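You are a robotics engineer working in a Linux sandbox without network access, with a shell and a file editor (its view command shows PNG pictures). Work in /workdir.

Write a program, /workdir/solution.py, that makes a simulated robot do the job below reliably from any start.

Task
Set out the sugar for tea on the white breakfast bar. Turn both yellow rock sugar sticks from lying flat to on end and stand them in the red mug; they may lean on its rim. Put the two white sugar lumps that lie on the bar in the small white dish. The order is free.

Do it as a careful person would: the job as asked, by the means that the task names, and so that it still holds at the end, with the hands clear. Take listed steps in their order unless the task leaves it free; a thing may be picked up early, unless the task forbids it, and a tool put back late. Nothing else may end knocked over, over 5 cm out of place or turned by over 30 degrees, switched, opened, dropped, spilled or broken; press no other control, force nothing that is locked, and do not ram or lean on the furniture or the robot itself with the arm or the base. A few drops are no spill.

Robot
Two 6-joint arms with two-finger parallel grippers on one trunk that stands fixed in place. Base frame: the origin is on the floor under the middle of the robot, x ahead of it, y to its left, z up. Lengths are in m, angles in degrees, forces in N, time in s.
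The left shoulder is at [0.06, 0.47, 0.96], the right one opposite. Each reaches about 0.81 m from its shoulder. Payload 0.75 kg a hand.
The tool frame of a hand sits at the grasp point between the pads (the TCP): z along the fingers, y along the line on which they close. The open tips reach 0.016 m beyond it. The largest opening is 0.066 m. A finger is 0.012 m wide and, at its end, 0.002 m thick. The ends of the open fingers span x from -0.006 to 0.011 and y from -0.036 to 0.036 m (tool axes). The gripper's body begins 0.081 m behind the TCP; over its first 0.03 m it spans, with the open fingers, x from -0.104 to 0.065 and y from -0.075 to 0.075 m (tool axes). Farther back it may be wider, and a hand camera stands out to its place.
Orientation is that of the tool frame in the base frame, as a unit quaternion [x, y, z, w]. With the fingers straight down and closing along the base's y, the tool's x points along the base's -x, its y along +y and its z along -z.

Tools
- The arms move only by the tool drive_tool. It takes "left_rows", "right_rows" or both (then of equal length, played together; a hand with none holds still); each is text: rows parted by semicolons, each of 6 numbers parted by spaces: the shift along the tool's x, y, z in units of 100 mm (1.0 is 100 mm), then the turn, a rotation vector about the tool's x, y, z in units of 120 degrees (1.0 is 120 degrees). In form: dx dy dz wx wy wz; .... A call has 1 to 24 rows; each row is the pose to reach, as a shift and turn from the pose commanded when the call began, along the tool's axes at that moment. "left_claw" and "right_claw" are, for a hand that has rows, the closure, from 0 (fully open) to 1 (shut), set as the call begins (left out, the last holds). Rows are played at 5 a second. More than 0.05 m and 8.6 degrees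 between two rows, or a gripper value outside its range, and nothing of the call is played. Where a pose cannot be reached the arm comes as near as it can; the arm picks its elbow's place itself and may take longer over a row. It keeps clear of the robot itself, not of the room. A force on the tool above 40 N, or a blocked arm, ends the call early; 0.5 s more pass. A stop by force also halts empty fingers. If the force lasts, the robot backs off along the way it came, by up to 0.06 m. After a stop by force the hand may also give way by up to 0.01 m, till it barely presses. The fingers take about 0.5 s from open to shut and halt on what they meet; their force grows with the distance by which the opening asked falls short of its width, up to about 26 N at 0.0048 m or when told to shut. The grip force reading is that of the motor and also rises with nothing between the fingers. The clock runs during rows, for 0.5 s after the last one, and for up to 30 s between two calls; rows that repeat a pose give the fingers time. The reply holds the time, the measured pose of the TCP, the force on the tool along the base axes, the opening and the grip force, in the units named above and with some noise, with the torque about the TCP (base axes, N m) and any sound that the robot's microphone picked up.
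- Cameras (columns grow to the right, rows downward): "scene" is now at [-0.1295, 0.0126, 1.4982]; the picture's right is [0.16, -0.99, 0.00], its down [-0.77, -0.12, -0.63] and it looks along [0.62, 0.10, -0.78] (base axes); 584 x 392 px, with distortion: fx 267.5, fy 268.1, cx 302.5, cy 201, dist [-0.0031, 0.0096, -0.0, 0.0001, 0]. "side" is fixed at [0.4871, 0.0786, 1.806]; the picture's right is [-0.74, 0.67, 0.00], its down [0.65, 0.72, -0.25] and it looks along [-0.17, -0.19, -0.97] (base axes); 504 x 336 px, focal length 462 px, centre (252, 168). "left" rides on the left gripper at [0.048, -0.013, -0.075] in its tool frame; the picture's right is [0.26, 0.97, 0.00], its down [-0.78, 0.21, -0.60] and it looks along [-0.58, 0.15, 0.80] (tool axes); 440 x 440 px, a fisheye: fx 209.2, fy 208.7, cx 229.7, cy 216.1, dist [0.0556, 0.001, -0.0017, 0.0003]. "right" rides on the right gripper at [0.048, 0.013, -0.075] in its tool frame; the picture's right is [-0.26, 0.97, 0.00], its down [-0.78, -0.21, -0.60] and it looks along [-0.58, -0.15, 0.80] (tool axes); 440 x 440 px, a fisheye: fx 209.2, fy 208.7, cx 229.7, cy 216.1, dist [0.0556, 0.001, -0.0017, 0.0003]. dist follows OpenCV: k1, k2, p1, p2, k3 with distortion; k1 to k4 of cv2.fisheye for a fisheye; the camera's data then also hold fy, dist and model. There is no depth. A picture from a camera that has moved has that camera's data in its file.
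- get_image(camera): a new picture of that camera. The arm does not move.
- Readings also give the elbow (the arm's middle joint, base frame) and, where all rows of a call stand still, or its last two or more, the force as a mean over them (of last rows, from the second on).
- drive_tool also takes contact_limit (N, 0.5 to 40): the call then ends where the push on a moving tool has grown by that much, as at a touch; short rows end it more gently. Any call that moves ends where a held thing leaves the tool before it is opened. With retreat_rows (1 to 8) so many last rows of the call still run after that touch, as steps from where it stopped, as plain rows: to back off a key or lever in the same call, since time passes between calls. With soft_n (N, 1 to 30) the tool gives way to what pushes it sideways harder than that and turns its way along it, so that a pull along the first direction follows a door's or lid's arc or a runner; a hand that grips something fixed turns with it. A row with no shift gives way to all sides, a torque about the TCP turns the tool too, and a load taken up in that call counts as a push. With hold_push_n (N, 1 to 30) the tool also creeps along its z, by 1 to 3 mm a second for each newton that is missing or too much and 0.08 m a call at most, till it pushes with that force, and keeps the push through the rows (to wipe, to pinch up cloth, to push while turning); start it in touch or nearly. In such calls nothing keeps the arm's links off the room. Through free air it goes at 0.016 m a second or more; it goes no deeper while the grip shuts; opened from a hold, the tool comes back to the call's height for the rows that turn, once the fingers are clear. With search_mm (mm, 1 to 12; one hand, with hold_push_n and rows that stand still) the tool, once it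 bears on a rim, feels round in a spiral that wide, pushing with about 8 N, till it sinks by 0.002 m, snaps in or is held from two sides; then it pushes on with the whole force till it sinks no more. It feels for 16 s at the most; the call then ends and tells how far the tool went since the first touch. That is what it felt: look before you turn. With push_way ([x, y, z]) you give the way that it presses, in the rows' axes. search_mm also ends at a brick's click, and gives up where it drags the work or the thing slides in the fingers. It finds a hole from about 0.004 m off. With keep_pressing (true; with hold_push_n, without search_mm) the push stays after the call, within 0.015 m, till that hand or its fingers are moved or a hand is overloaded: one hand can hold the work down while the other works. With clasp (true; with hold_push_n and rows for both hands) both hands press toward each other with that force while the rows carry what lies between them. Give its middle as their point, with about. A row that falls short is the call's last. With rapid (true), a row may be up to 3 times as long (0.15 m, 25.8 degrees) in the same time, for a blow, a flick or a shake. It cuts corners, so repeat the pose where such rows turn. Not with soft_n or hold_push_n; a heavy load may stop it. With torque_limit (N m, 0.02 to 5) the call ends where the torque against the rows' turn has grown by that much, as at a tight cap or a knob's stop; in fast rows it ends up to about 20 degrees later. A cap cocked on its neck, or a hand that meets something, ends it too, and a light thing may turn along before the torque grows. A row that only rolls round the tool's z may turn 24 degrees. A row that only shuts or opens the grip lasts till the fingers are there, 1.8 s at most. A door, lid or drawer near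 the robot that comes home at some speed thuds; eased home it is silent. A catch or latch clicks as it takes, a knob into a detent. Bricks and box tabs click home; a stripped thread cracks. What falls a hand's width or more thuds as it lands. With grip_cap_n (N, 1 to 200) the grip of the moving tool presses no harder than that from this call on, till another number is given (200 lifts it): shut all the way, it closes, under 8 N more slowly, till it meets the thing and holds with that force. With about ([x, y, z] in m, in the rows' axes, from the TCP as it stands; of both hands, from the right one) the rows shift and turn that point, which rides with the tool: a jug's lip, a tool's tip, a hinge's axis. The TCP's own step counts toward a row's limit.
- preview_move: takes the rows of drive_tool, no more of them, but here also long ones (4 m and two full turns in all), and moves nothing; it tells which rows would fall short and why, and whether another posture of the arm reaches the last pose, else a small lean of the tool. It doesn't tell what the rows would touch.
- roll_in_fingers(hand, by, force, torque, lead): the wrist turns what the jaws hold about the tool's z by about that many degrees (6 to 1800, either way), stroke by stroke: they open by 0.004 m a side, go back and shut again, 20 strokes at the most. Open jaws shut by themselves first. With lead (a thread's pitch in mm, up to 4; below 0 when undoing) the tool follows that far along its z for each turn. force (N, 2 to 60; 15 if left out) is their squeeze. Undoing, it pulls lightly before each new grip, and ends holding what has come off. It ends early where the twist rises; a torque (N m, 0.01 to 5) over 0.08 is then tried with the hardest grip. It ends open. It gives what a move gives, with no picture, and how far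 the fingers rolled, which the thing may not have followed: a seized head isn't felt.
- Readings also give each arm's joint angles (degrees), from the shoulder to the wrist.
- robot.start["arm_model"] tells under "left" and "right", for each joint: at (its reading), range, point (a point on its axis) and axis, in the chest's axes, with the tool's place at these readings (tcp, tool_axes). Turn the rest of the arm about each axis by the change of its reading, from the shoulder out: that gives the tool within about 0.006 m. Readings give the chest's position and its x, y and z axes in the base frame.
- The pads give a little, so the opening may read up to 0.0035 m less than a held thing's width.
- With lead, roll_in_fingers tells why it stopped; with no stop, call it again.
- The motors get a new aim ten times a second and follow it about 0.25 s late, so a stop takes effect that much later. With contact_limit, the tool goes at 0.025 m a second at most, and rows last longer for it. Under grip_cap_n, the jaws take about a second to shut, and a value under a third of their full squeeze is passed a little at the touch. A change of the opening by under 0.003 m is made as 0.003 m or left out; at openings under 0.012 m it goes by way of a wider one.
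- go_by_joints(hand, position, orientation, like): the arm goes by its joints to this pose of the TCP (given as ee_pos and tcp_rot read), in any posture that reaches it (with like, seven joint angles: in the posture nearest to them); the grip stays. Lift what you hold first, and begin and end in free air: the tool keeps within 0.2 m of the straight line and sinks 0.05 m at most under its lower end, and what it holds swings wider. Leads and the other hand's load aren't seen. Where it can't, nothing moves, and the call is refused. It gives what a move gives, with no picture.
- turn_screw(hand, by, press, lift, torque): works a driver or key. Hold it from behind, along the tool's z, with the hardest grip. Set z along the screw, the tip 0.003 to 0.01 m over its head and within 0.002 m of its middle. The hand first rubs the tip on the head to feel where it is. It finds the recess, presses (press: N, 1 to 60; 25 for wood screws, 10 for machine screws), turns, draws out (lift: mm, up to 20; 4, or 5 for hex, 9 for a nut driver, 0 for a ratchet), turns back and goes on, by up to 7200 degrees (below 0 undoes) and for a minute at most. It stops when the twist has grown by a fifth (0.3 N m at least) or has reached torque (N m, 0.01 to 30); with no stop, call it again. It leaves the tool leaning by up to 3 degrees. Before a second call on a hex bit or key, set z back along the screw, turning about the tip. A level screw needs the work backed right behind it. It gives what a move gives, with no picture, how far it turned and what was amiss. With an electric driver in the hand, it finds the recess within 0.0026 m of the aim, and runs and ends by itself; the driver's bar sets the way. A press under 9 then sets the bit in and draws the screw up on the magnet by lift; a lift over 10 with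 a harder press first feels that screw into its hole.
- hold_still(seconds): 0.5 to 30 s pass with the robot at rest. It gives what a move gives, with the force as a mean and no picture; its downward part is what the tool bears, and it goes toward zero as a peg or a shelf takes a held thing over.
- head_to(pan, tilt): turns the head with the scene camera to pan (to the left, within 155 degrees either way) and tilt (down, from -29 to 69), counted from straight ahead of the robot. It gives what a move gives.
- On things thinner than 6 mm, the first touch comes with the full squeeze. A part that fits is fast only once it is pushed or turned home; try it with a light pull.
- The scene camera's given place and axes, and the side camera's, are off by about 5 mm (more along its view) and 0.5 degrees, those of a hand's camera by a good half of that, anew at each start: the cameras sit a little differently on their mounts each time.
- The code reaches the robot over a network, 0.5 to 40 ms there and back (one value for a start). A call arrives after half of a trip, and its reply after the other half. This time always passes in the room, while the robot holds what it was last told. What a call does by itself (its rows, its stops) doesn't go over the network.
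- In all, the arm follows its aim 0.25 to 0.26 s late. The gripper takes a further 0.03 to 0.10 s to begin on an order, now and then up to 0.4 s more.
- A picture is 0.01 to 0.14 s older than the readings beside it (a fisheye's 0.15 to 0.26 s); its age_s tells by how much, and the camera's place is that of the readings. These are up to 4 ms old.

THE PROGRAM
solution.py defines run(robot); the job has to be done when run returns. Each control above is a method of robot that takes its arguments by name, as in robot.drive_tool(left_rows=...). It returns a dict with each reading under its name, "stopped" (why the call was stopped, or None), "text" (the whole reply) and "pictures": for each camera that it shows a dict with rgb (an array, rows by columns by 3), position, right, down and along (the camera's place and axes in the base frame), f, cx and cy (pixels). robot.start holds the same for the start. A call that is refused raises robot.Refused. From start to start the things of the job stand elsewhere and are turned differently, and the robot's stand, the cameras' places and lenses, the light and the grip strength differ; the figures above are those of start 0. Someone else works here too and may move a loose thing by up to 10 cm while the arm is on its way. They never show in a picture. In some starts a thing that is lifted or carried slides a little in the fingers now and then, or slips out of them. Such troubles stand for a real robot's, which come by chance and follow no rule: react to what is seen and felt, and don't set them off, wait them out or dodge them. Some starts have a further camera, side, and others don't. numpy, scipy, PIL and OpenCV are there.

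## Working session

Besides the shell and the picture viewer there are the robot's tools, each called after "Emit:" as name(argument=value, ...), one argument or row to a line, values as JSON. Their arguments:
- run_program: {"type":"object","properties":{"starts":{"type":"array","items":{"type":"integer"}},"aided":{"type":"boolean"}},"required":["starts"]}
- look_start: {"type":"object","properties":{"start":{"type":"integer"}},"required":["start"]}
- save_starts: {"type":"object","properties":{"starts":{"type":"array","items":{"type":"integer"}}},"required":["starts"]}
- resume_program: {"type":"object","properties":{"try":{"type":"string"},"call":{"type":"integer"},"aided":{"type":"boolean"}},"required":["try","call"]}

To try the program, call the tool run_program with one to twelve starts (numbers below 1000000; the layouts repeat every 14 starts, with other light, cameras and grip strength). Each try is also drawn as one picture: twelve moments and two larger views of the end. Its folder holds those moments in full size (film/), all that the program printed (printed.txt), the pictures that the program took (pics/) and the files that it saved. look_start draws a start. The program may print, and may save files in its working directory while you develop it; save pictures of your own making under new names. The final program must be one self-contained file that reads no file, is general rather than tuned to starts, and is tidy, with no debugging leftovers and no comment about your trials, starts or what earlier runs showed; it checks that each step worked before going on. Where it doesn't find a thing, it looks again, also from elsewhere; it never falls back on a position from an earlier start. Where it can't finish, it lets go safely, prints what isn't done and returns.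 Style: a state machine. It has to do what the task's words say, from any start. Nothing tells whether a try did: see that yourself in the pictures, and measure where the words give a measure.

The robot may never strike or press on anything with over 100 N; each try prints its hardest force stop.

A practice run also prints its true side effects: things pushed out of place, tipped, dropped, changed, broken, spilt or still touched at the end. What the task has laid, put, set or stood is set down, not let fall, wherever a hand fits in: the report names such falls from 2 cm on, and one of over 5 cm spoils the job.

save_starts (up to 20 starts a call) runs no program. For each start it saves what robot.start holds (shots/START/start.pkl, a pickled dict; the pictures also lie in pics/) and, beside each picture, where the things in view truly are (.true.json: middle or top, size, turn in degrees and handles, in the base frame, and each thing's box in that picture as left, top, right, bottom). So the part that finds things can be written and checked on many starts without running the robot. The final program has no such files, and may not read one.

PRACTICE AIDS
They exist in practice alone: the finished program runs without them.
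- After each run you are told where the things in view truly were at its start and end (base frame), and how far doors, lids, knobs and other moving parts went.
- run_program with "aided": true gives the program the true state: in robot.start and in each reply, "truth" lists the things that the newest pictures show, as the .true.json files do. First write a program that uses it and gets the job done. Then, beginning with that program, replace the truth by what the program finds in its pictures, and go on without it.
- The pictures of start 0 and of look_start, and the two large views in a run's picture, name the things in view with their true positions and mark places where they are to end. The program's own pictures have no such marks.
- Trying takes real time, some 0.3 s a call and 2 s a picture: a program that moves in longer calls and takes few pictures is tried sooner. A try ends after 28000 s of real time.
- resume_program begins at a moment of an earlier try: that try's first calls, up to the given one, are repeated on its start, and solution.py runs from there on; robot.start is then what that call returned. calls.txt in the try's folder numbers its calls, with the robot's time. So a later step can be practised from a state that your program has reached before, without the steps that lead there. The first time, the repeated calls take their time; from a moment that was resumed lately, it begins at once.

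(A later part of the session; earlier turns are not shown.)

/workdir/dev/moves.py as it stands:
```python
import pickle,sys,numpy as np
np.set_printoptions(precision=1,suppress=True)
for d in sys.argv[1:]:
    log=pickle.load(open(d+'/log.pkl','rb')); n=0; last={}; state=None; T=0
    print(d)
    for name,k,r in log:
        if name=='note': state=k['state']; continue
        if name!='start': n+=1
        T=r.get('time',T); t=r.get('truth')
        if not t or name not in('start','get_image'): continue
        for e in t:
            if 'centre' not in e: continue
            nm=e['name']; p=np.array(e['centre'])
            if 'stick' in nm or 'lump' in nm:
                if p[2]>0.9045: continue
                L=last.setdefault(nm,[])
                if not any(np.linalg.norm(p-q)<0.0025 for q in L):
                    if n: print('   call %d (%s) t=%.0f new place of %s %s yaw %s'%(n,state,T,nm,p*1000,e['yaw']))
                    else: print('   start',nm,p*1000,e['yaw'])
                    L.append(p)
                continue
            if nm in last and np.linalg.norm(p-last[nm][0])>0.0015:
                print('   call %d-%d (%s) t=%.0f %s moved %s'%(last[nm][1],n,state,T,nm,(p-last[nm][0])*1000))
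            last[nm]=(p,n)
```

```bash
cd /workdir && cat src/f_job.py
```

```text
# ---------------------------------------------------------------- the job

PARK = np.array([0.25, 0.5, 1.15])
HEAD_POSES = [(0, 45), (-25, 50), (25, 50)]
GRIP_FORCE = {"lump": 15, "stick": 200}
STEP, BLOCKED = 0.013, 0.006  # a step of a descent, and the lag that shows a touch
MAX_FAILURES, MAX_SEARCHES, MAX_STEPS = 8, 3, 250


class Job:
    """The state machine: each state is a method that returns the next one, or None at the end.

    begin -> survey -> choose -> inspect -> grasp -> carry -> set_down -> confirm -> survey ...
    survey leads to search while a thing is missing, and choose to review when nothing is left
    to do. A halted move, a failed check or a dead end leads to recover.
    """

    def __init__(self, robot):
        start = robot.start
        self.robot, self.troubles = robot, (Halted, NoWay, ValueError, robot.Refused)
        self.world = World({hand: Chain(start["arm_model"][hand], start["chest position"]) for hand in HANDS})
        self.planners = [Planner(self.world, Arm(robot, self.world, hand)) for hand in HANDS]
        self.planner = self.piece = self.vessel = self.stroke = self.hold = self.escape = None
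        self.vain_searches, self.calibrated, self.unchecked = 0, set(), []
        self.blind = {piece: [] for piece in self.world.pieces}  # camera places from which a piece did not show

    @property
    def arm(self):
        return self.planner.arm

    def run(self):
        state = self.begin
        for _ in range(MAX_STEPS):
            try:
                state = state()
            except self.troubles as trouble:
                print(f"{state.__name__}: {trouble}")
                state = self.recover
            if state is None:
                break
        self.finish()

    # ------------------------------------------------------------ looking

    def take_view(self, head=False):
        view = View(self.robot.get_image(camera="scene")["pictures"]["scene"]) if head else self.arm.picture()
        self.world.set_camera(view, self.world.x)
        return view

    def look_from(self, posture, opening=MAX_OPENING):
        """Go to a posture and add the hand's picture to the map; returns it, the things seen and those moved."""
        self.travel(posture, opening)
        view = self.take_view()
        return view, *self.world.observe(view)

    def look_past_load(self):
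        """Check the load in the hand's and the head's picture, and add both to the map."""
        world, views = self.world, [self.take_view(), self.take_view(head=True)]
        self.check_hold()
        if self.piece.kind == "stick":
            self.hold.refit(views, self.arm.pose)
        for view in views:
            view.held = np.any([view.silhouette(part, 2) for part in self.hold.body(self.arm.pose)], 0)
        seen, moved = world.observe(views[0])
        if self.vessel is world.mug and self.vessel in seen:
            standing = world.contents(views[0], self.vessel)
            if len(standing) == len(world.placed("stick", "home")):
                world.fill(self.vessel, standing)
        return views[0], seen, moved + world.observe(views[1])[1]

    def check_hold(self):
        if not self.hold.matches(self.arm.opening):
            self.lose_piece()
            raise Halted(f"the {self.piece.kind} has slipped")

    def lose_piece(self):
        self.world.put(self.piece, self.hold.frame(self.arm.pose)[0])
        self.hold, self.piece.place = None, "lost"

    # ------------------------------------------------------------ moving

    def travel(self, goal, opening=MAX_OPENING, rest=2):
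        """Go to a posture by a free path; an empty hand takes this opening on the way."""
        if self.hold:
            self.arm.follow(self.planner.route(goal, self.hold.width, self.hold), EASY, rest=rest)
        else:
            self.arm.follow(self.planner.route(goal, max(opening, self.arm.opening)), BRISK, opening, rest)

    def descend(self, stroke):
        """Go down a stroke in short steps, and stop where the tool falls behind as at a touch."""
        start = self.escape = stroke.pos + stroke.entry
        for share in np.linspace(0, 1, 2 + int(norm(stroke.entry) / STEP))[1:]:
            goal = start - share * stroke.entry
            for _ in range(2):
                self.arm.glide(goal, stroke.axes, SLOW)
                if (self.arm.pose[0] - goal)[2] < BLOCKED:
                    break
            else:
                raise Halted("something is in the way")
        self.arm.settle(stroke.pos, stroke.axes)

    def withdraw(self, stroke):
        self.arm.glide(stroke.pos + stroke.exit, stroke.axes, EASY)
        self.escape = None

    def park(self, planner):
        """Take an empty hand off the bar and out of the head camera's view."""
        arm = planner.arm
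        goal = arm.chain.joints(PARK * [1, np.sign(arm.chain.shoulder[1]), 1], tool_axes(0, 20 * DEG))
        goal[5] = np.clip(arm.posture[5], -70 * DEG, 70 * DEG)
        if norm(arm.pose[0] - arm.chain.pose(goal)[0]) > 0.04:
            self.planner = planner
            arm.follow(planner.route(goal, arm.opening), BRISK, rest=0)

    def use(self, planner):
        for other in self.planners:
            if other is not planner:
                self.park(other)
        self.planner = planner

    def nearest(self, point):
        return min(self.planners, key=lambda planner: norm((planner.chain.shoulder - point)[:2]))

    # ------------------------------------------------------------ planning

    def relays(self, piece):
        """Places and yaws at which the piece could be laid on the bar, and the cost of going on from each."""
        world = self.world
        x, y, yaws = grid(*(WORK_CENTRE[:, None] + np.arange(-WORK_HALF, WORK_HALF, 0.04)),
                          np.arange(0, 360, 30 if piece.kind == "lump" else 20) * DEG)
        places = at_height(np.stack([x, y], -1), world.bar_z + MIDDLE_HEIGHT[piece.kind])
        room = world.margin_on_bar(carried(places, rot(2, yaws), PIECE_BALLS[piece.kind][:, :3])).min(1)
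        places, yaws = places[room > 0.05], yaws[room > 0.05]
        onward = np.min([other.ease(piece, places, yaws) for other in self.planners], 0).clip(max=40)
        return places, yaws, onward + 6 * norm(places - world.foot(piece))

    def plan_grasp(self, piece, planners):
        """The best planner and grasp for a piece: straight home if that is easy, else by way of the bar."""
        options = [(planner, planner.pick(piece, planner.put_in_vessel)) for planner in planners]
        if not any(grasp and grasp.cost < RELAY_COST + 3 for _, grasp in options):
            relays = self.relays(piece)
            options += [(planner, planner.pick(piece, partial(planner.put_on_bar, *relays), True)) for planner in planners]
        return min((option for option in options if option[1]), key=lambda option: option[1].cost, default=None)

    def replan_grasp(self):
        option = self.plan_grasp(self.piece, [self.planner])
        if option is None:
            raise NoWay(f"no grasp for the {self.piece.kind}")
        self.stroke = option[1]

    def replan_put(self, near=None):
        """Plan the way into the vessel or, failing that, onto the bar."""
        final = self.stroke.final and self.vessel.place == "bar" and self.piece.failures < MAX_FAILURES
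        put = final and self.planner.put_in_vessel(self.hold, near)
        put = put or self.planner.put_on_bar(*self.relays(self.piece), self.hold)
        if not put:
            raise NoWay(f"no place for the {self.piece.kind}")
        self.stroke = put

    # ------------------------------------------------------------ states

    def begin(self):
        """Take both hands out of the way, and find the bar with the head."""
        self.use(None)
        for pan, tilt in HEAD_POSES:
            self.robot.head_to(pan=pan, tilt=tilt)
            self.world.outline = find_bar(self.take_view(head=True), WORK_CENTRE, WORK_HALF + 0.1, self.world.bar_z)
            if self.world.outline is not None:
                return self.survey
        return None

    def survey(self):
        """Map the bar from the head."""
        self.use(None)
        self.world.observe(self.take_view(head=True))
        return self.search if self.world.placed(place="lost") and self.vain_searches < MAX_SEARCHES else self.choose

    def search(self):
        """Look for what is missing with the hand cameras, first where it was last, each time from other places."""
        world = self.world
        spots = WORK_CENTRE + np.stack(grid(*[np.arange(-WORK_HALF, WORK_HALF, 0.16)] * 2), -1)
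        spots = at_height(spots + 0.055 * self.vain_searches, world.bar_z)
        spots = [spot for spot in spots if world.margin_on_bar(spot) > -0.02
                 and norm(spot - self.nearest(spot).chain.shoulder) < 0.85]
        self.vain_searches += 1
        while spots and world.placed(place="lost"):
            spots.sort(key=lambda spot: norm(spot - world.foot(world.placed(place="lost")[0])))
            spot = spots.pop(0)
            self.use(self.nearest(spot))
            with suppress(NoWay):
                self.look_from(self.planner.vantage(circle(spot, 0.08), self.planner.facing(spot)))
        missing = [world.vessel(piece) for piece in world.pieces if piece.place == "lost"]
        self.unchecked += [v for v in world.placed() if v in missing and v not in self.unchecked]
        if not world.placed(place="lost"):
            self.vain_searches -= 1
            return self.choose
        return self.review if self.unchecked else self.survey

    def choose(self):
        """Take the easiest piece next; lumps go first, while nothing stands in the mug."""
        world, options = self.world, []
        for piece in sorted(world.pieces, key=lambda piece: piece.failures):
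            if piece.place == world.vessel(piece).place == "bar" and piece.failures < MAX_FAILURES:
                option = self.plan_grasp(piece, self.planners)
                if option:
                    options.append((option[1].cost + 2 * piece.failures + 8 * (piece.kind == "stick"), piece, *option))
                    if options[-1][0] < 5 + 8 * (piece.kind == "stick") * (not world.placed("lump")):
                        break
        if not options:
            return self.review if self.unchecked else None
        _, self.piece, planner, self.stroke = min(options, key=lambda option: option[0])
        self.vessel = world.vessel(self.piece)
        self.use(planner)
        return self.inspect

    def inspect(self):
        """See the piece from above; an arm's first turn also takes in the vessel, to learn its errors."""
        world, planner, piece = self.world, self.planner, self.piece
        near, tried = planner.chain.joints(self.stroke.pos, self.stroke.axes), self.blind[piece][-3:]
        if planner not in self.calibrated:
            self.calibrated.add(planner)
            view, _, _ = self.look_from(planner.vantage(world.marks(self.vessel), planner.facing(world.foot(self.vessel))))
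            tried.append(view.pos)
        for _ in range(2):
            view, seen, _ = self.look_from(planner.vantage(world.marks(piece), near, tried=tried))
            if piece in seen:
                return self.grasp
            tried.append(view.pos)
        piece.place, self.blind[piece] = "lost", tried
        world.ghosts.append((piece.kind, world.xy(piece)))
        raise NoWay(f"the {piece.kind} is not where it was")

    def grasp(self):
        """Take a last look from close by, go down, shut the jaws, lift, and check the load."""
        world, piece = self.world, self.piece
        self.replan_grasp()
        view, seen, moved = self.look_from(self.planner.close_view(self.stroke, world.marks(piece)), self.stroke.opening)
        if piece in moved or (piece not in seen and world.in_view(view, piece)):
            piece.failures += 1
            return self.inspect if piece.failures < MAX_FAILURES else self.survey
        self.stroke = self.planner.follow_piece(self.stroke)
        if moved or not self.stroke:
            self.replan_grasp()
        grasp = self.stroke
        self.travel(self.planner.top_of(grasp), grasp.opening)
        self.descend(grasp)
        self.arm.grip(0, grip_cap_n=GRIP_FORCE[piece.kind])
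        if not grasp.hold.matches(self.arm.opening):
            self.arm.grip(grasp.opening)
            raise Halted(f"the jaws missed the {piece.kind}")
        self.hold, piece.place = grasp.hold, "hand"
        self.withdraw(grasp)
        self.look_past_load()
        return self.carry

    def carry(self):
        """Bring the piece to where the hand's camera sees the vessel, and plan the set-down on that."""
        world, vessel, tried = self.world, self.vessel, []
        self.replan_put()
        while self.stroke.final:
            self.travel(self.planner.vantage(world.marks(vessel), self.planner.top_of(self.stroke), self.hold, tried))
            view, seen, moved = self.look_past_load()
            tried.append(view.pos)
            sure = vessel in seen and vessel not in moved
            if not sure and len(tried) == 4:
                vessel.place = "lost"
                self.piece.failures += 1
            self.replan_put(self.arm.posture)
            if sure:
                break
        return self.set_down

    def set_down(self):
        """Look once more from the top, lower the piece till it all but touches, let go and draw back."""
        world, piece, put = self.world, self.piece, self.stroke
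        self.travel(self.planner.top_of(put))
        foot, anchor = world.foot(self.vessel), self.hold.anchor
        moved = self.look_past_load()[2]
        if (moved or norm(self.hold.anchor - anchor) > 0.012) and piece.failures < MAX_FAILURES:
            piece.failures += 1
            return self.carry
        if put.final:
            put.pos = put.pos + world.foot(self.vessel) - foot + put.axes @ (anchor - self.hold.anchor)
        self.descend(put)
        self.check_hold()
        if put.final and self.vessel is world.mug and not world.mug_stands(self.take_view()):
            raise Halted("the mug is not around the stick")
        pos, axes = self.hold.frame(self.arm.pose)
        self.arm.grip(put.opening)
        self.hold = None
        if put.final:
            world.bring_home(piece, pos, axes)
            self.unchecked = [vessel for vessel in world.placed() if vessel in map(world.vessel, world.placed(place="home"))]
        else:
            world.put(piece, pos, bearing(axes[:, 0]), 0.004)
        self.withdraw(put)
        return self.confirm if put.final else self.survey

    def confirm(self):
        """Count what the vessel holds, from up to three sides."""
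        world, vessel, planner = self.world, self.vessel, self.planner
        expected = sum(world.vessel(piece) is vessel and piece.place != "bar" for piece in world.pieces)
        self.unchecked.remove(vessel)
        found, tried = [], []
        while len(tried) < 3 and len(found) < expected:
            view, seen, _ = self.look_from(planner.vantage(world.marks(vessel), planner.facing(world.foot(vessel)), tried=tried))
            tried.append(view.pos)
            if vessel in seen:
                found = max(found, world.contents(view, vessel), key=len)
        world.fill(vessel, found)
        return self.survey

    def review(self):
        """Turn to a vessel that has not been looked into since the last piece was moved."""
        self.piece, self.vessel = None, self.unchecked[0]
        self.use(self.nearest(self.world.foot(self.vessel)))
        return self.confirm

    def recover(self):
        """Back out upward; then go on with the piece if it is still held, else look the bar over."""
        if self.piece:
            self.piece.failures += 1
        if self.hold and not self.hold.matches(self.arm.opening):
            self.lose_piece()
        if self.planner:
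            pos, axes = self.arm.pose
            goal, self.escape = pos + UP * 0.02 * (not self.hold) if self.escape is None else self.escape, None
            with suppress(*self.troubles):
                self.arm.glide(goal, axes, EASY)
        if self.hold and self.piece.failures > MAX_FAILURES + 1:
            self.let_down()
        return self.carry if self.hold else self.begin if self.world.outline is None else self.survey

    # ------------------------------------------------------------ the end

    def let_down(self):
        """Lower what the hand holds just where it is, till it touches, and let go."""
        pos, axes = self.arm.pose
        rise = UP * max(self.planner.clearance(self.arm.posture, self.hold.width, self.hold)[1], 0)
        stroke = Stroke(0, pos - rise, axes, rise, rise, self.hold.width + 0.014, self.hold)
        with suppress(*self.troubles):
            self.descend(stroke)
        self.lose_piece()
        with suppress(*self.troubles):
            self.arm.grip(stroke.opening)
            self.withdraw(stroke)

    def finish(self):
        if self.hold:
            self.let_down()
        for planner in self.planners:
            with suppress(*self.troubles):
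                self.park(planner)
        left = [piece for piece in self.world.pieces if piece.place != "home"]
        for piece in left:
            print(f"Not done: a {piece.kind} was not seen in the {self.world.vessel(piece).kind}.")
        if not left:
            print("Done: both sticks stand in the mug and both lumps lie in the dish.")


def run(robot):
    Job(robot).run()
```

Emit:
run_program(
  starts=[0,1,2,3,4,5,6],
  aided=true,
)

```text
start 0: the program ran to its end; ended at 507 s after 246 calls; force stops 0; side effects: none; picture: runs/015_start0/film.png
truly, at the start (base frame, m): rock sugar stick middle [0.384, -0.16, 0.903], turned -90.0 degrees; mug top [0.488, -0.239, 0.901], turned -29.0 degrees; rock sugar stick middle [0.436, -0.116, 0.903], turned 89.0 degrees; sugar lump middle [0.405, -0.078, 0.902], turned 27.0 degrees; ground walnut dish middle [0.491, 0.091, 0.911], turned 144.0 degrees; sugar lump middle [0.395, 0.023, 0.902], turned 10.0 degrees; mug middle [0.504, -0.248, 0.938], turned -29.0 degrees
truly, at the end (base frame, m): rock sugar stick middle [0.498, -0.231, 0.97], turned 89.0 degrees; mug top [0.487, -0.239, 0.901], turned -29.0 degrees; rock sugar stick middle [0.474, -0.251, 0.97], turned 169.0 degrees; sugar lump middle [0.499, 0.084, 0.906], turned 48.0 degrees; ground walnut dish middle [0.491, 0.091, 0.911], turned 144.0 degrees; sugar lump middle [0.482, 0.099, 0.906], turned 48.0 degrees; mug middle [0.503, -0.248, 0.938], turned -29.0 degrees
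carry: stopped in row 1 (right hand): the held thing left th
grasp: stopped in row 6 (right hand): the held thing left th
Done: both sticks stand in the mug and both lumps lie in the

start 1: the program ran to its end; ended at 732 s after 335 calls; force stops 27, the hardest at 40 N; side effects: none; picture: runs/015_start1/film.png
truly, at the start (base frame, m): rock sugar stick middle [0.497, -0.132, 0.903], turned -88.0 degrees; mug top [0.675, -0.133, 0.901], turned -105.0 degrees; rock sugar stick middle [0.504, -0.022, 0.903], turned 94.0 degrees; sugar lump middle [0.453, 0.141, 0.902], turned 79.0 degrees; ground walnut dish middle [0.697, 0.087, 0.911], turned -6.0 degrees; sugar lump middle [0.475, 0.06, 0.902], turned 172.0 degrees; mug middle [0.67, -0.151, 0.938], turned -105.0 degrees
truly, at the end (base frame, m): rock sugar stick middle [0.677, -0.126, 0.97], turned 106.0 degrees; mug top [0.671, -0.135, 0.901], turned -102.0 degrees; rock sugar stick middle [0.662, -0.149, 0.97], turned 88.0 degrees; sugar lump middle [0.687, 0.093, 0.907], turned 36.0 degrees; ground walnut dish middle [0.696, 0.087, 0.911], turned -6.0 degrees; sugar lump middle [0.713, 0.081, 0.906], turned 153.0 degrees
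confirm: stopped in row 3 (left hand): the force on the tool
survey: stopped in row 4 (left hand): the force on the tool 
survey: stopped in row 4 (left hand): the force on the tool 
survey: stopped in row 4 (left hand): the force on the tool 
survey: stopped in row 4 (left hand): the force on the tool 
survey: stopped in row 5 (left hand): the force on the tool 
survey: stopped in row 5 (left hand): the force on the tool 
survey: stopped in row 5 (left hand): the force on the tool 
survey: stopped in row 8 (left hand): the force on the tool 
survey: stopped in row 4 (left hand): the force on the tool 
survey: stopped in row 5 (left hand): the force on the tool 
survey: stopped in row 9 (left hand): the force on the tool 
survey: stopped in row 5 (left hand): the force on the tool 
survey: stopped in row 11 (left hand): the force on the tool
survey: stopped in row 4 (left hand): the force on the tool 
survey: stopped in row 8 (left hand): the force on the tool 
survey: stopped in row 6 (left hand): the force on the tool 
survey: stopped in row 8 (left hand): the force on the tool 
survey: stopped in row 11 (left hand): the force on the tool
survey: stopped in row 11 (left hand): the force on the tool
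survey: stopped in row 10 (left hand): the force on the tool
survey: stopped in row 11 (left hand): the force on the tool
survey: stopped in row 10 (left hand): the force on the tool
survey: stopped in row 12 (left hand): the force on the tool
survey: stopped in row 12 (left hand): the force on the tool
survey: stopped in row 13 (left hand): the force on the tool
survey: stopped in row 9 (left hand): the force on the tool 
Done: both sticks stand in the mug and both lumps lie in the

start 2: the program ran to its end; ended at 434 s after 201 calls; force stops 0; side effects: none; picture: runs/015_start2/film.png
truly, at the start (base frame, m): rock sugar stick middle [0.484, -0.156, 0.903], turned 171.0 degrees; mug top [0.622, -0.146, 0.901], turned -101.0 degrees; rock sugar stick middle [0.38, -0.104, 0.903], turned -106.0 degrees; sugar lump middle [0.528, -0.14, 0.902], turned -124.0 degrees; ground walnut dish middle [0.583, 0.048, 0.911], turned -134.0 degrees; sugar lump middle [0.39, 0.115, 0.902], turned 122.0 degrees; mug middle [0.619, -0.164, 0.938], turned -101.0 degrees
truly, at the end (base frame, m): rock sugar stick middle [0.606, -0.139, 0.97], turned 135.0 degrees; mug top [0.622, -0.146, 0.901], turned -101.0 degrees; rock sugar stick middle [0.631, -0.149, 0.97], turned 135.0 degrees; sugar lump middle [0.587, 0.062, 0.906], turned -46.0 degrees; ground walnut dish middle [0.582, 0.046, 0.911], turned -136.0 degrees; sugar lump middle [0.594, 0.033, 0.906], turned 132.0 degrees
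Done: both sticks stand in the mug and both lumps lie in the

start 3: the program ran to its end; ended at 392 s after 196 calls; force stops 0; side effects: none; picture: runs/015_start3/film.png
truly, at the start (base frame, m): rock sugar stick middle [0.483, -0.229, 0.903], turned 159.0 degrees; mug top [0.594, -0.219, 0.901], turned 78.0 degrees; rock sugar stick middle [0.39, -0.193, 0.903], turned 8.0 degrees; sugar lump middle [0.439, 0.073, 0.902], turned -174.0 degrees; ground walnut dish middle [0.573, 0.048, 0.911], turned 101.0 degrees; sugar lump middle [0.46, 0.005, 0.902], turned -82.0 degrees; mug middle [0.598, -0.201, 0.938], turned 78.0 degrees
truly, at the end (base frame, m): rock sugar stick middle [0.582, -0.212, 0.97], turned 129.0 degrees; mug top [0.594, -0.219, 0.901], turned 78.0 degrees; rock sugar stick middle [0.607, -0.223, 0.97], turned 143.0 degrees; sugar lump middle [0.567, 0.053, 0.906], turned -130.0 degrees; ground walnut dish middle [0.573, 0.048, 0.911], turned 101.0 degrees; sugar lump middle [0.585, 0.039, 0.906], turned -46.0 degrees
set_down: something is in the way
Done: both sticks stand in the mug and both lumps lie in the

start 4: the program ran to its end; ended at 413 s after 206 calls; force stops 0; side effects: mug tipped; mug was pushed out of place; picture: runs/015_start4/film.png
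truly, at the start (base frame, m): rock sugar stick middle [0.423, -0.271, 0.903], turned 74.0 degrees; mug top [0.595, -0.331, 0.901], turned -72.0 degrees; rock sugar stick middle [0.317, -0.144, 0.903], turned 178.0 degrees; sugar lump middle [0.271, -0.109, 0.902], turned 41.0 degrees; ground walnut dish middle [0.526, -0.133, 0.911], turned 67.0 degrees; sugar lump middle [0.304, -0.02, 0.902], turned -9.0 degrees; mug middle [0.601, -0.349, 0.938], turned -72.0 degrees
truly, at the end (base frame, m): rock sugar stick middle [0.36, -0.279, 0.903], turned -11.0 degrees; mug top [0.584, -0.343, 0.93], turned -66.0 degrees; rock sugar stick middle [0.317, -0.144, 0.903], turned 178.0 degrees; sugar lump middle [0.531, -0.13, 0.906], turned -43.0 degrees; ground walnut dish middle [0.526, -0.135, 0.911], turned 67.0 degrees; sugar lump middle [0.509, -0.145, 0.908], turned -49.0 degrees; mug middle [0.557, -0.374, 0.922], turned -66.0 degrees
Not done: a stick was not seen in the mug.
Not done: a stick was not seen in the mug.

start 5: the program ran to its end; ended at 277 s after 148 calls; force stops 0; side effects: none; picture: runs/015_start5/film.png
truly, at the start (base frame, m): rock sugar stick middle [0.406, -0.197, 0.903], turned -106.0 degrees; mug top [0.47, -0.305, 0.901], turned -40.0 degrees; rock sugar stick middle [0.284, -0.224, 0.903], turned 3.0 degrees; sugar lump middle [0.367, -0.027, 0.902], turned 175.0 degrees; ground walnut dish middle [0.575, -0.084, 0.911], turned 15.0 degrees; sugar lump middle [0.355, -0.098, 0.902], turned -44.0 degrees; mug middle [0.484, -0.317, 0.938], turned -40.0 degrees
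truly, at the end (base frame, m): rock sugar stick middle [0.468, -0.323, 0.97], turned 126.0 degrees; mug top [0.47, -0.305, 0.901], turned -40.0 degrees; rock sugar stick middle [0.474, -0.292, 0.97], turned 96.0 degrees; sugar lump middle [0.566, -0.088, 0.906], turned 128.0 degrees; ground walnut dish middle [0.575, -0.084, 0.911], turned 15.0 degrees; sugar lump middle [0.587, -0.076, 0.906], turned -51.0 degrees; mug middle [0.484, -0.317, 0.938], turned -40.0 degrees
Done: both sticks stand in the mug and both lumps lie in the

start 6: the program ran to its end; ended at 384 s after 186 calls; force stops 0; side effects: none; picture: runs/015_start6/film.png
truly, at the start (base frame, m): rock sugar stick middle [0.354, -0.272, 0.903], turned 65.0 degrees; mug top [0.523, -0.334, 0.901], turned 141.0 degrees; rock sugar stick middle [0.472, -0.102, 0.903], turned 64.0 degrees; sugar lump middle [0.378, -0.175, 0.902], turned 141.0 degrees; ground walnut dish middle [0.47, -0.004, 0.911], turned -90.0 degrees; sugar lump middle [0.387, -0.008, 0.902], turned -1.0 degrees; mug middle [0.508, -0.322, 0.938], turned 141.0 degrees
truly, at the end (base frame, m): rock sugar stick middle [0.534, -0.324, 0.97], turned 139.0 degrees; mug top [0.523, -0.334, 0.901], turned 141.0 degrees; rock sugar stick middle [0.519, -0.352, 0.97], turned 156.0 degrees; sugar lump middle [0.467, 0.012, 0.906], turned -165.0 degrees; ground walnut dish middle [0.47, -0.004, 0.911], turned -90.0 degrees; sugar lump middle [0.478, -0.014, 0.906], turned -49.0 degrees; mug middle [0.508, -0.322, 0.938], turned 141.0 degrees
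Done: both sticks stand in the mug and both lumps lie in the
```

```bash
cd /workdir && cat runs/015_start4/trace.txt | head -120; python3 dev/moves.py runs/015_start4
```

```text
 5 surv h mdllss 2.4 [('mug', [598, -321]), ('dish', [526, -124]), ('lump', [272, -103]), ('lump', [304, -14]), ('stick', [390, -254]), ('stick', [316, -175])]
 plan 2 ('right', 0.3, True) 1.3s
[5 t=6] inspect right 2
 7 insp r md---- 21.2 
 9 insp r --ll?s 3.6 [('lump', [267, -123]), ('lump', [281, -30])]
 11 gras r --l-ss 3.0 [('lump', [262, -113]), ('stick', [411, -252])]
[11 t=24] inspect right 2
 13 insp r --l-ss 4.4 
 15 gras r --l--- 0.4 
 22 down c0.8  tilt 0 left [0.4 0.2 2.7] lag [-1  0  3] side 0
 27 gras r --H--- 0.0 
 31 carr r -dH--- 0.8 [('dish', [508, -135])]
 31 carr h -dHlss 2.6 [('lump', [302, -20]), ('stick', [373, -255])]
 34 carr r -?H--- 0.0 
 37 carr r -dH--- 6.1 
 40 set_ r -?H--- 0.0 
 45 down c1.7  tilt 35 left [-0.3 -0.1  0. ] lag [ 1  0 -1] side 1
[48 t=90] confirm right 2
 50 conf r -dH--- 0.3 
   holds [[4, 5]]
 plan 3 ('right', 3.8, True) 2.3s
[52 t=97] inspect right 3
 54 insp r --Hl-- 0.0 [('lump', [297, -29])]
 56 gras r --Hl-- 0.8 
 60 down c3.8  tilt 10 left [ 0.2  0.2 -0.2] lag [-1  1  0] side 0
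 65 gras r --HH-- 0.0 
 68 carr r ?dHH-- 1.6 
 71 set_ r -dHH-- 0.6 [('dish', [522, -130])]
 74 carr r ?dHH-- 2.9 
 77 set_ r -dHH-- 0.9 
 80 down c4.3  tilt 20 left [-0.1  0.1  1.1] lag [3 1 1] side 2
[83 t=153] confirm right 3
 85 conf r -dHH-- 0.1 
   holds [[-15, -11], [4, 5]]
 plan 4 ('right', 3.4, True) 2.2s
[87 t=160] inspect right 4
 89 insp r mdHHs- 3.3 [('mug', [601, -324])]
 91 gras r --HHs- 1.1 
 95 down c2.8  tilt 5 left [ 0.6 -0.3  0.9] lag [0 0 1] side 1
   refit [-3.   0.  -0.3] 0
 100 gras r --HHH- 0.0 
   refit [-2.8  0.  -3.5] 3
 103 carr r m-HHH- 1.8 [('mug', [590, -319])]
   holds []
 103 carr h mdHHHs 1.1 [('mug', [572, -324])]
   refit [-3.   0.  -0.1] 0
 106 carr r mdHHHs 0.8 [('mug', [597, -320])]
   holds []
 106 carr h mdHHHs 2.8 [('mug', [573, -324])]
 109 carr r m-HHH- 1.0 [('mug', [593, -321])]
   holds []
 109 carr h mdHHHs 0.5 [('mug', [572, -324])]
 112 carr r m-HHH- 0.7 [('mug', [592, -321])]
   holds []
 112 carr h mdHHHs 0.7 [('mug', [573, -324])]
   refit [-0.5  0.   6.2] -6
 116 set_ r L-HHH- 0.0 
 120 down c6.2 RELAY tilt 2 left [0.8 0.2 0.7] lag [-1  0  0  1] side 1
[125 t=242] search  4
 127 sear r L-HH-- 0.0 
 129 sear r LdHH-- 0.7 
 131 sear r L-HHs- 2.7 
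 133 sear r LdHHss 0.8 
 135 sear r L-HH-- 0.0 
 137 sear r L-HH-- 0.0 
 139 sear r LdHH-- 0.8 
 141 sear r LdHH-- 0.2 
 143 sear r L-HH-- 0.0 
 145 sear r L-HHss 0.7 
 147 sear r L-HHss 0.5 
 149 sear r LdHH-s 2.0 
[151 t=293] search  4
 153 sear r L-HH-- 0.0 
 155 sear r L-HHs- 0.6 
 157 sear r LdHH-- 0.5 
 159 sear r LdHH-- 0.3 
 161 sear r L-HH-- 0.0 
 163 sear r L-HHss 0.4 
 165 sear r L-HH-- 0.0 
 167 sear r LdHHss 0.6 
 169 sear r L-HH-- 0.0 
 171 sear r LdHH-- 0.6 
 173 sear r LdHH-- 0.4 
[175 t=341] search  4
 177 sear r LdHH-- 0.9 
 179 sear r L-HH-- 0.0 
 181 sear r LdHHss 0.4 
 183 sear r LdHH-- 0.4 
 185 sear r L-HH-- 0.0 
 187 sear r LdHHss 0.3 
 189 sear r L-HH-- 0.0 
 191 sear r L-HHss 0.2 
 194 sear l L-HH-- 3.7 
 196 sear l L-HH-- 0.0 
 199 sear r L-HHss 0.2 
 202 sear l LdHH-? 6.9 
 204 sear l L-HH-- 0.0 
Not done: a stick was not seen in the mug.
Not done: a stick was not seen in the mug.
t 412.8
runs/015_start4
   start rock sugar stick [ 423. -271.  903.] 74.0
   start rock sugar stick [ 317. -144.  903.] 178.0
   start sugar lump [ 271. -109.  902.] 41.0
   start sugar lump [304. -20. 902.] -9.0
   call 46-50 (set_down) t=92 ground walnut dish moved [ 0. -2.  0.]
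   call 112-115 (carry) t=227 mug moved [-44. -25. -16.]
   call 125 (set_down) t=242 new place of rock sugar stick [ 360. -279.  903.] yaw -11.0
```

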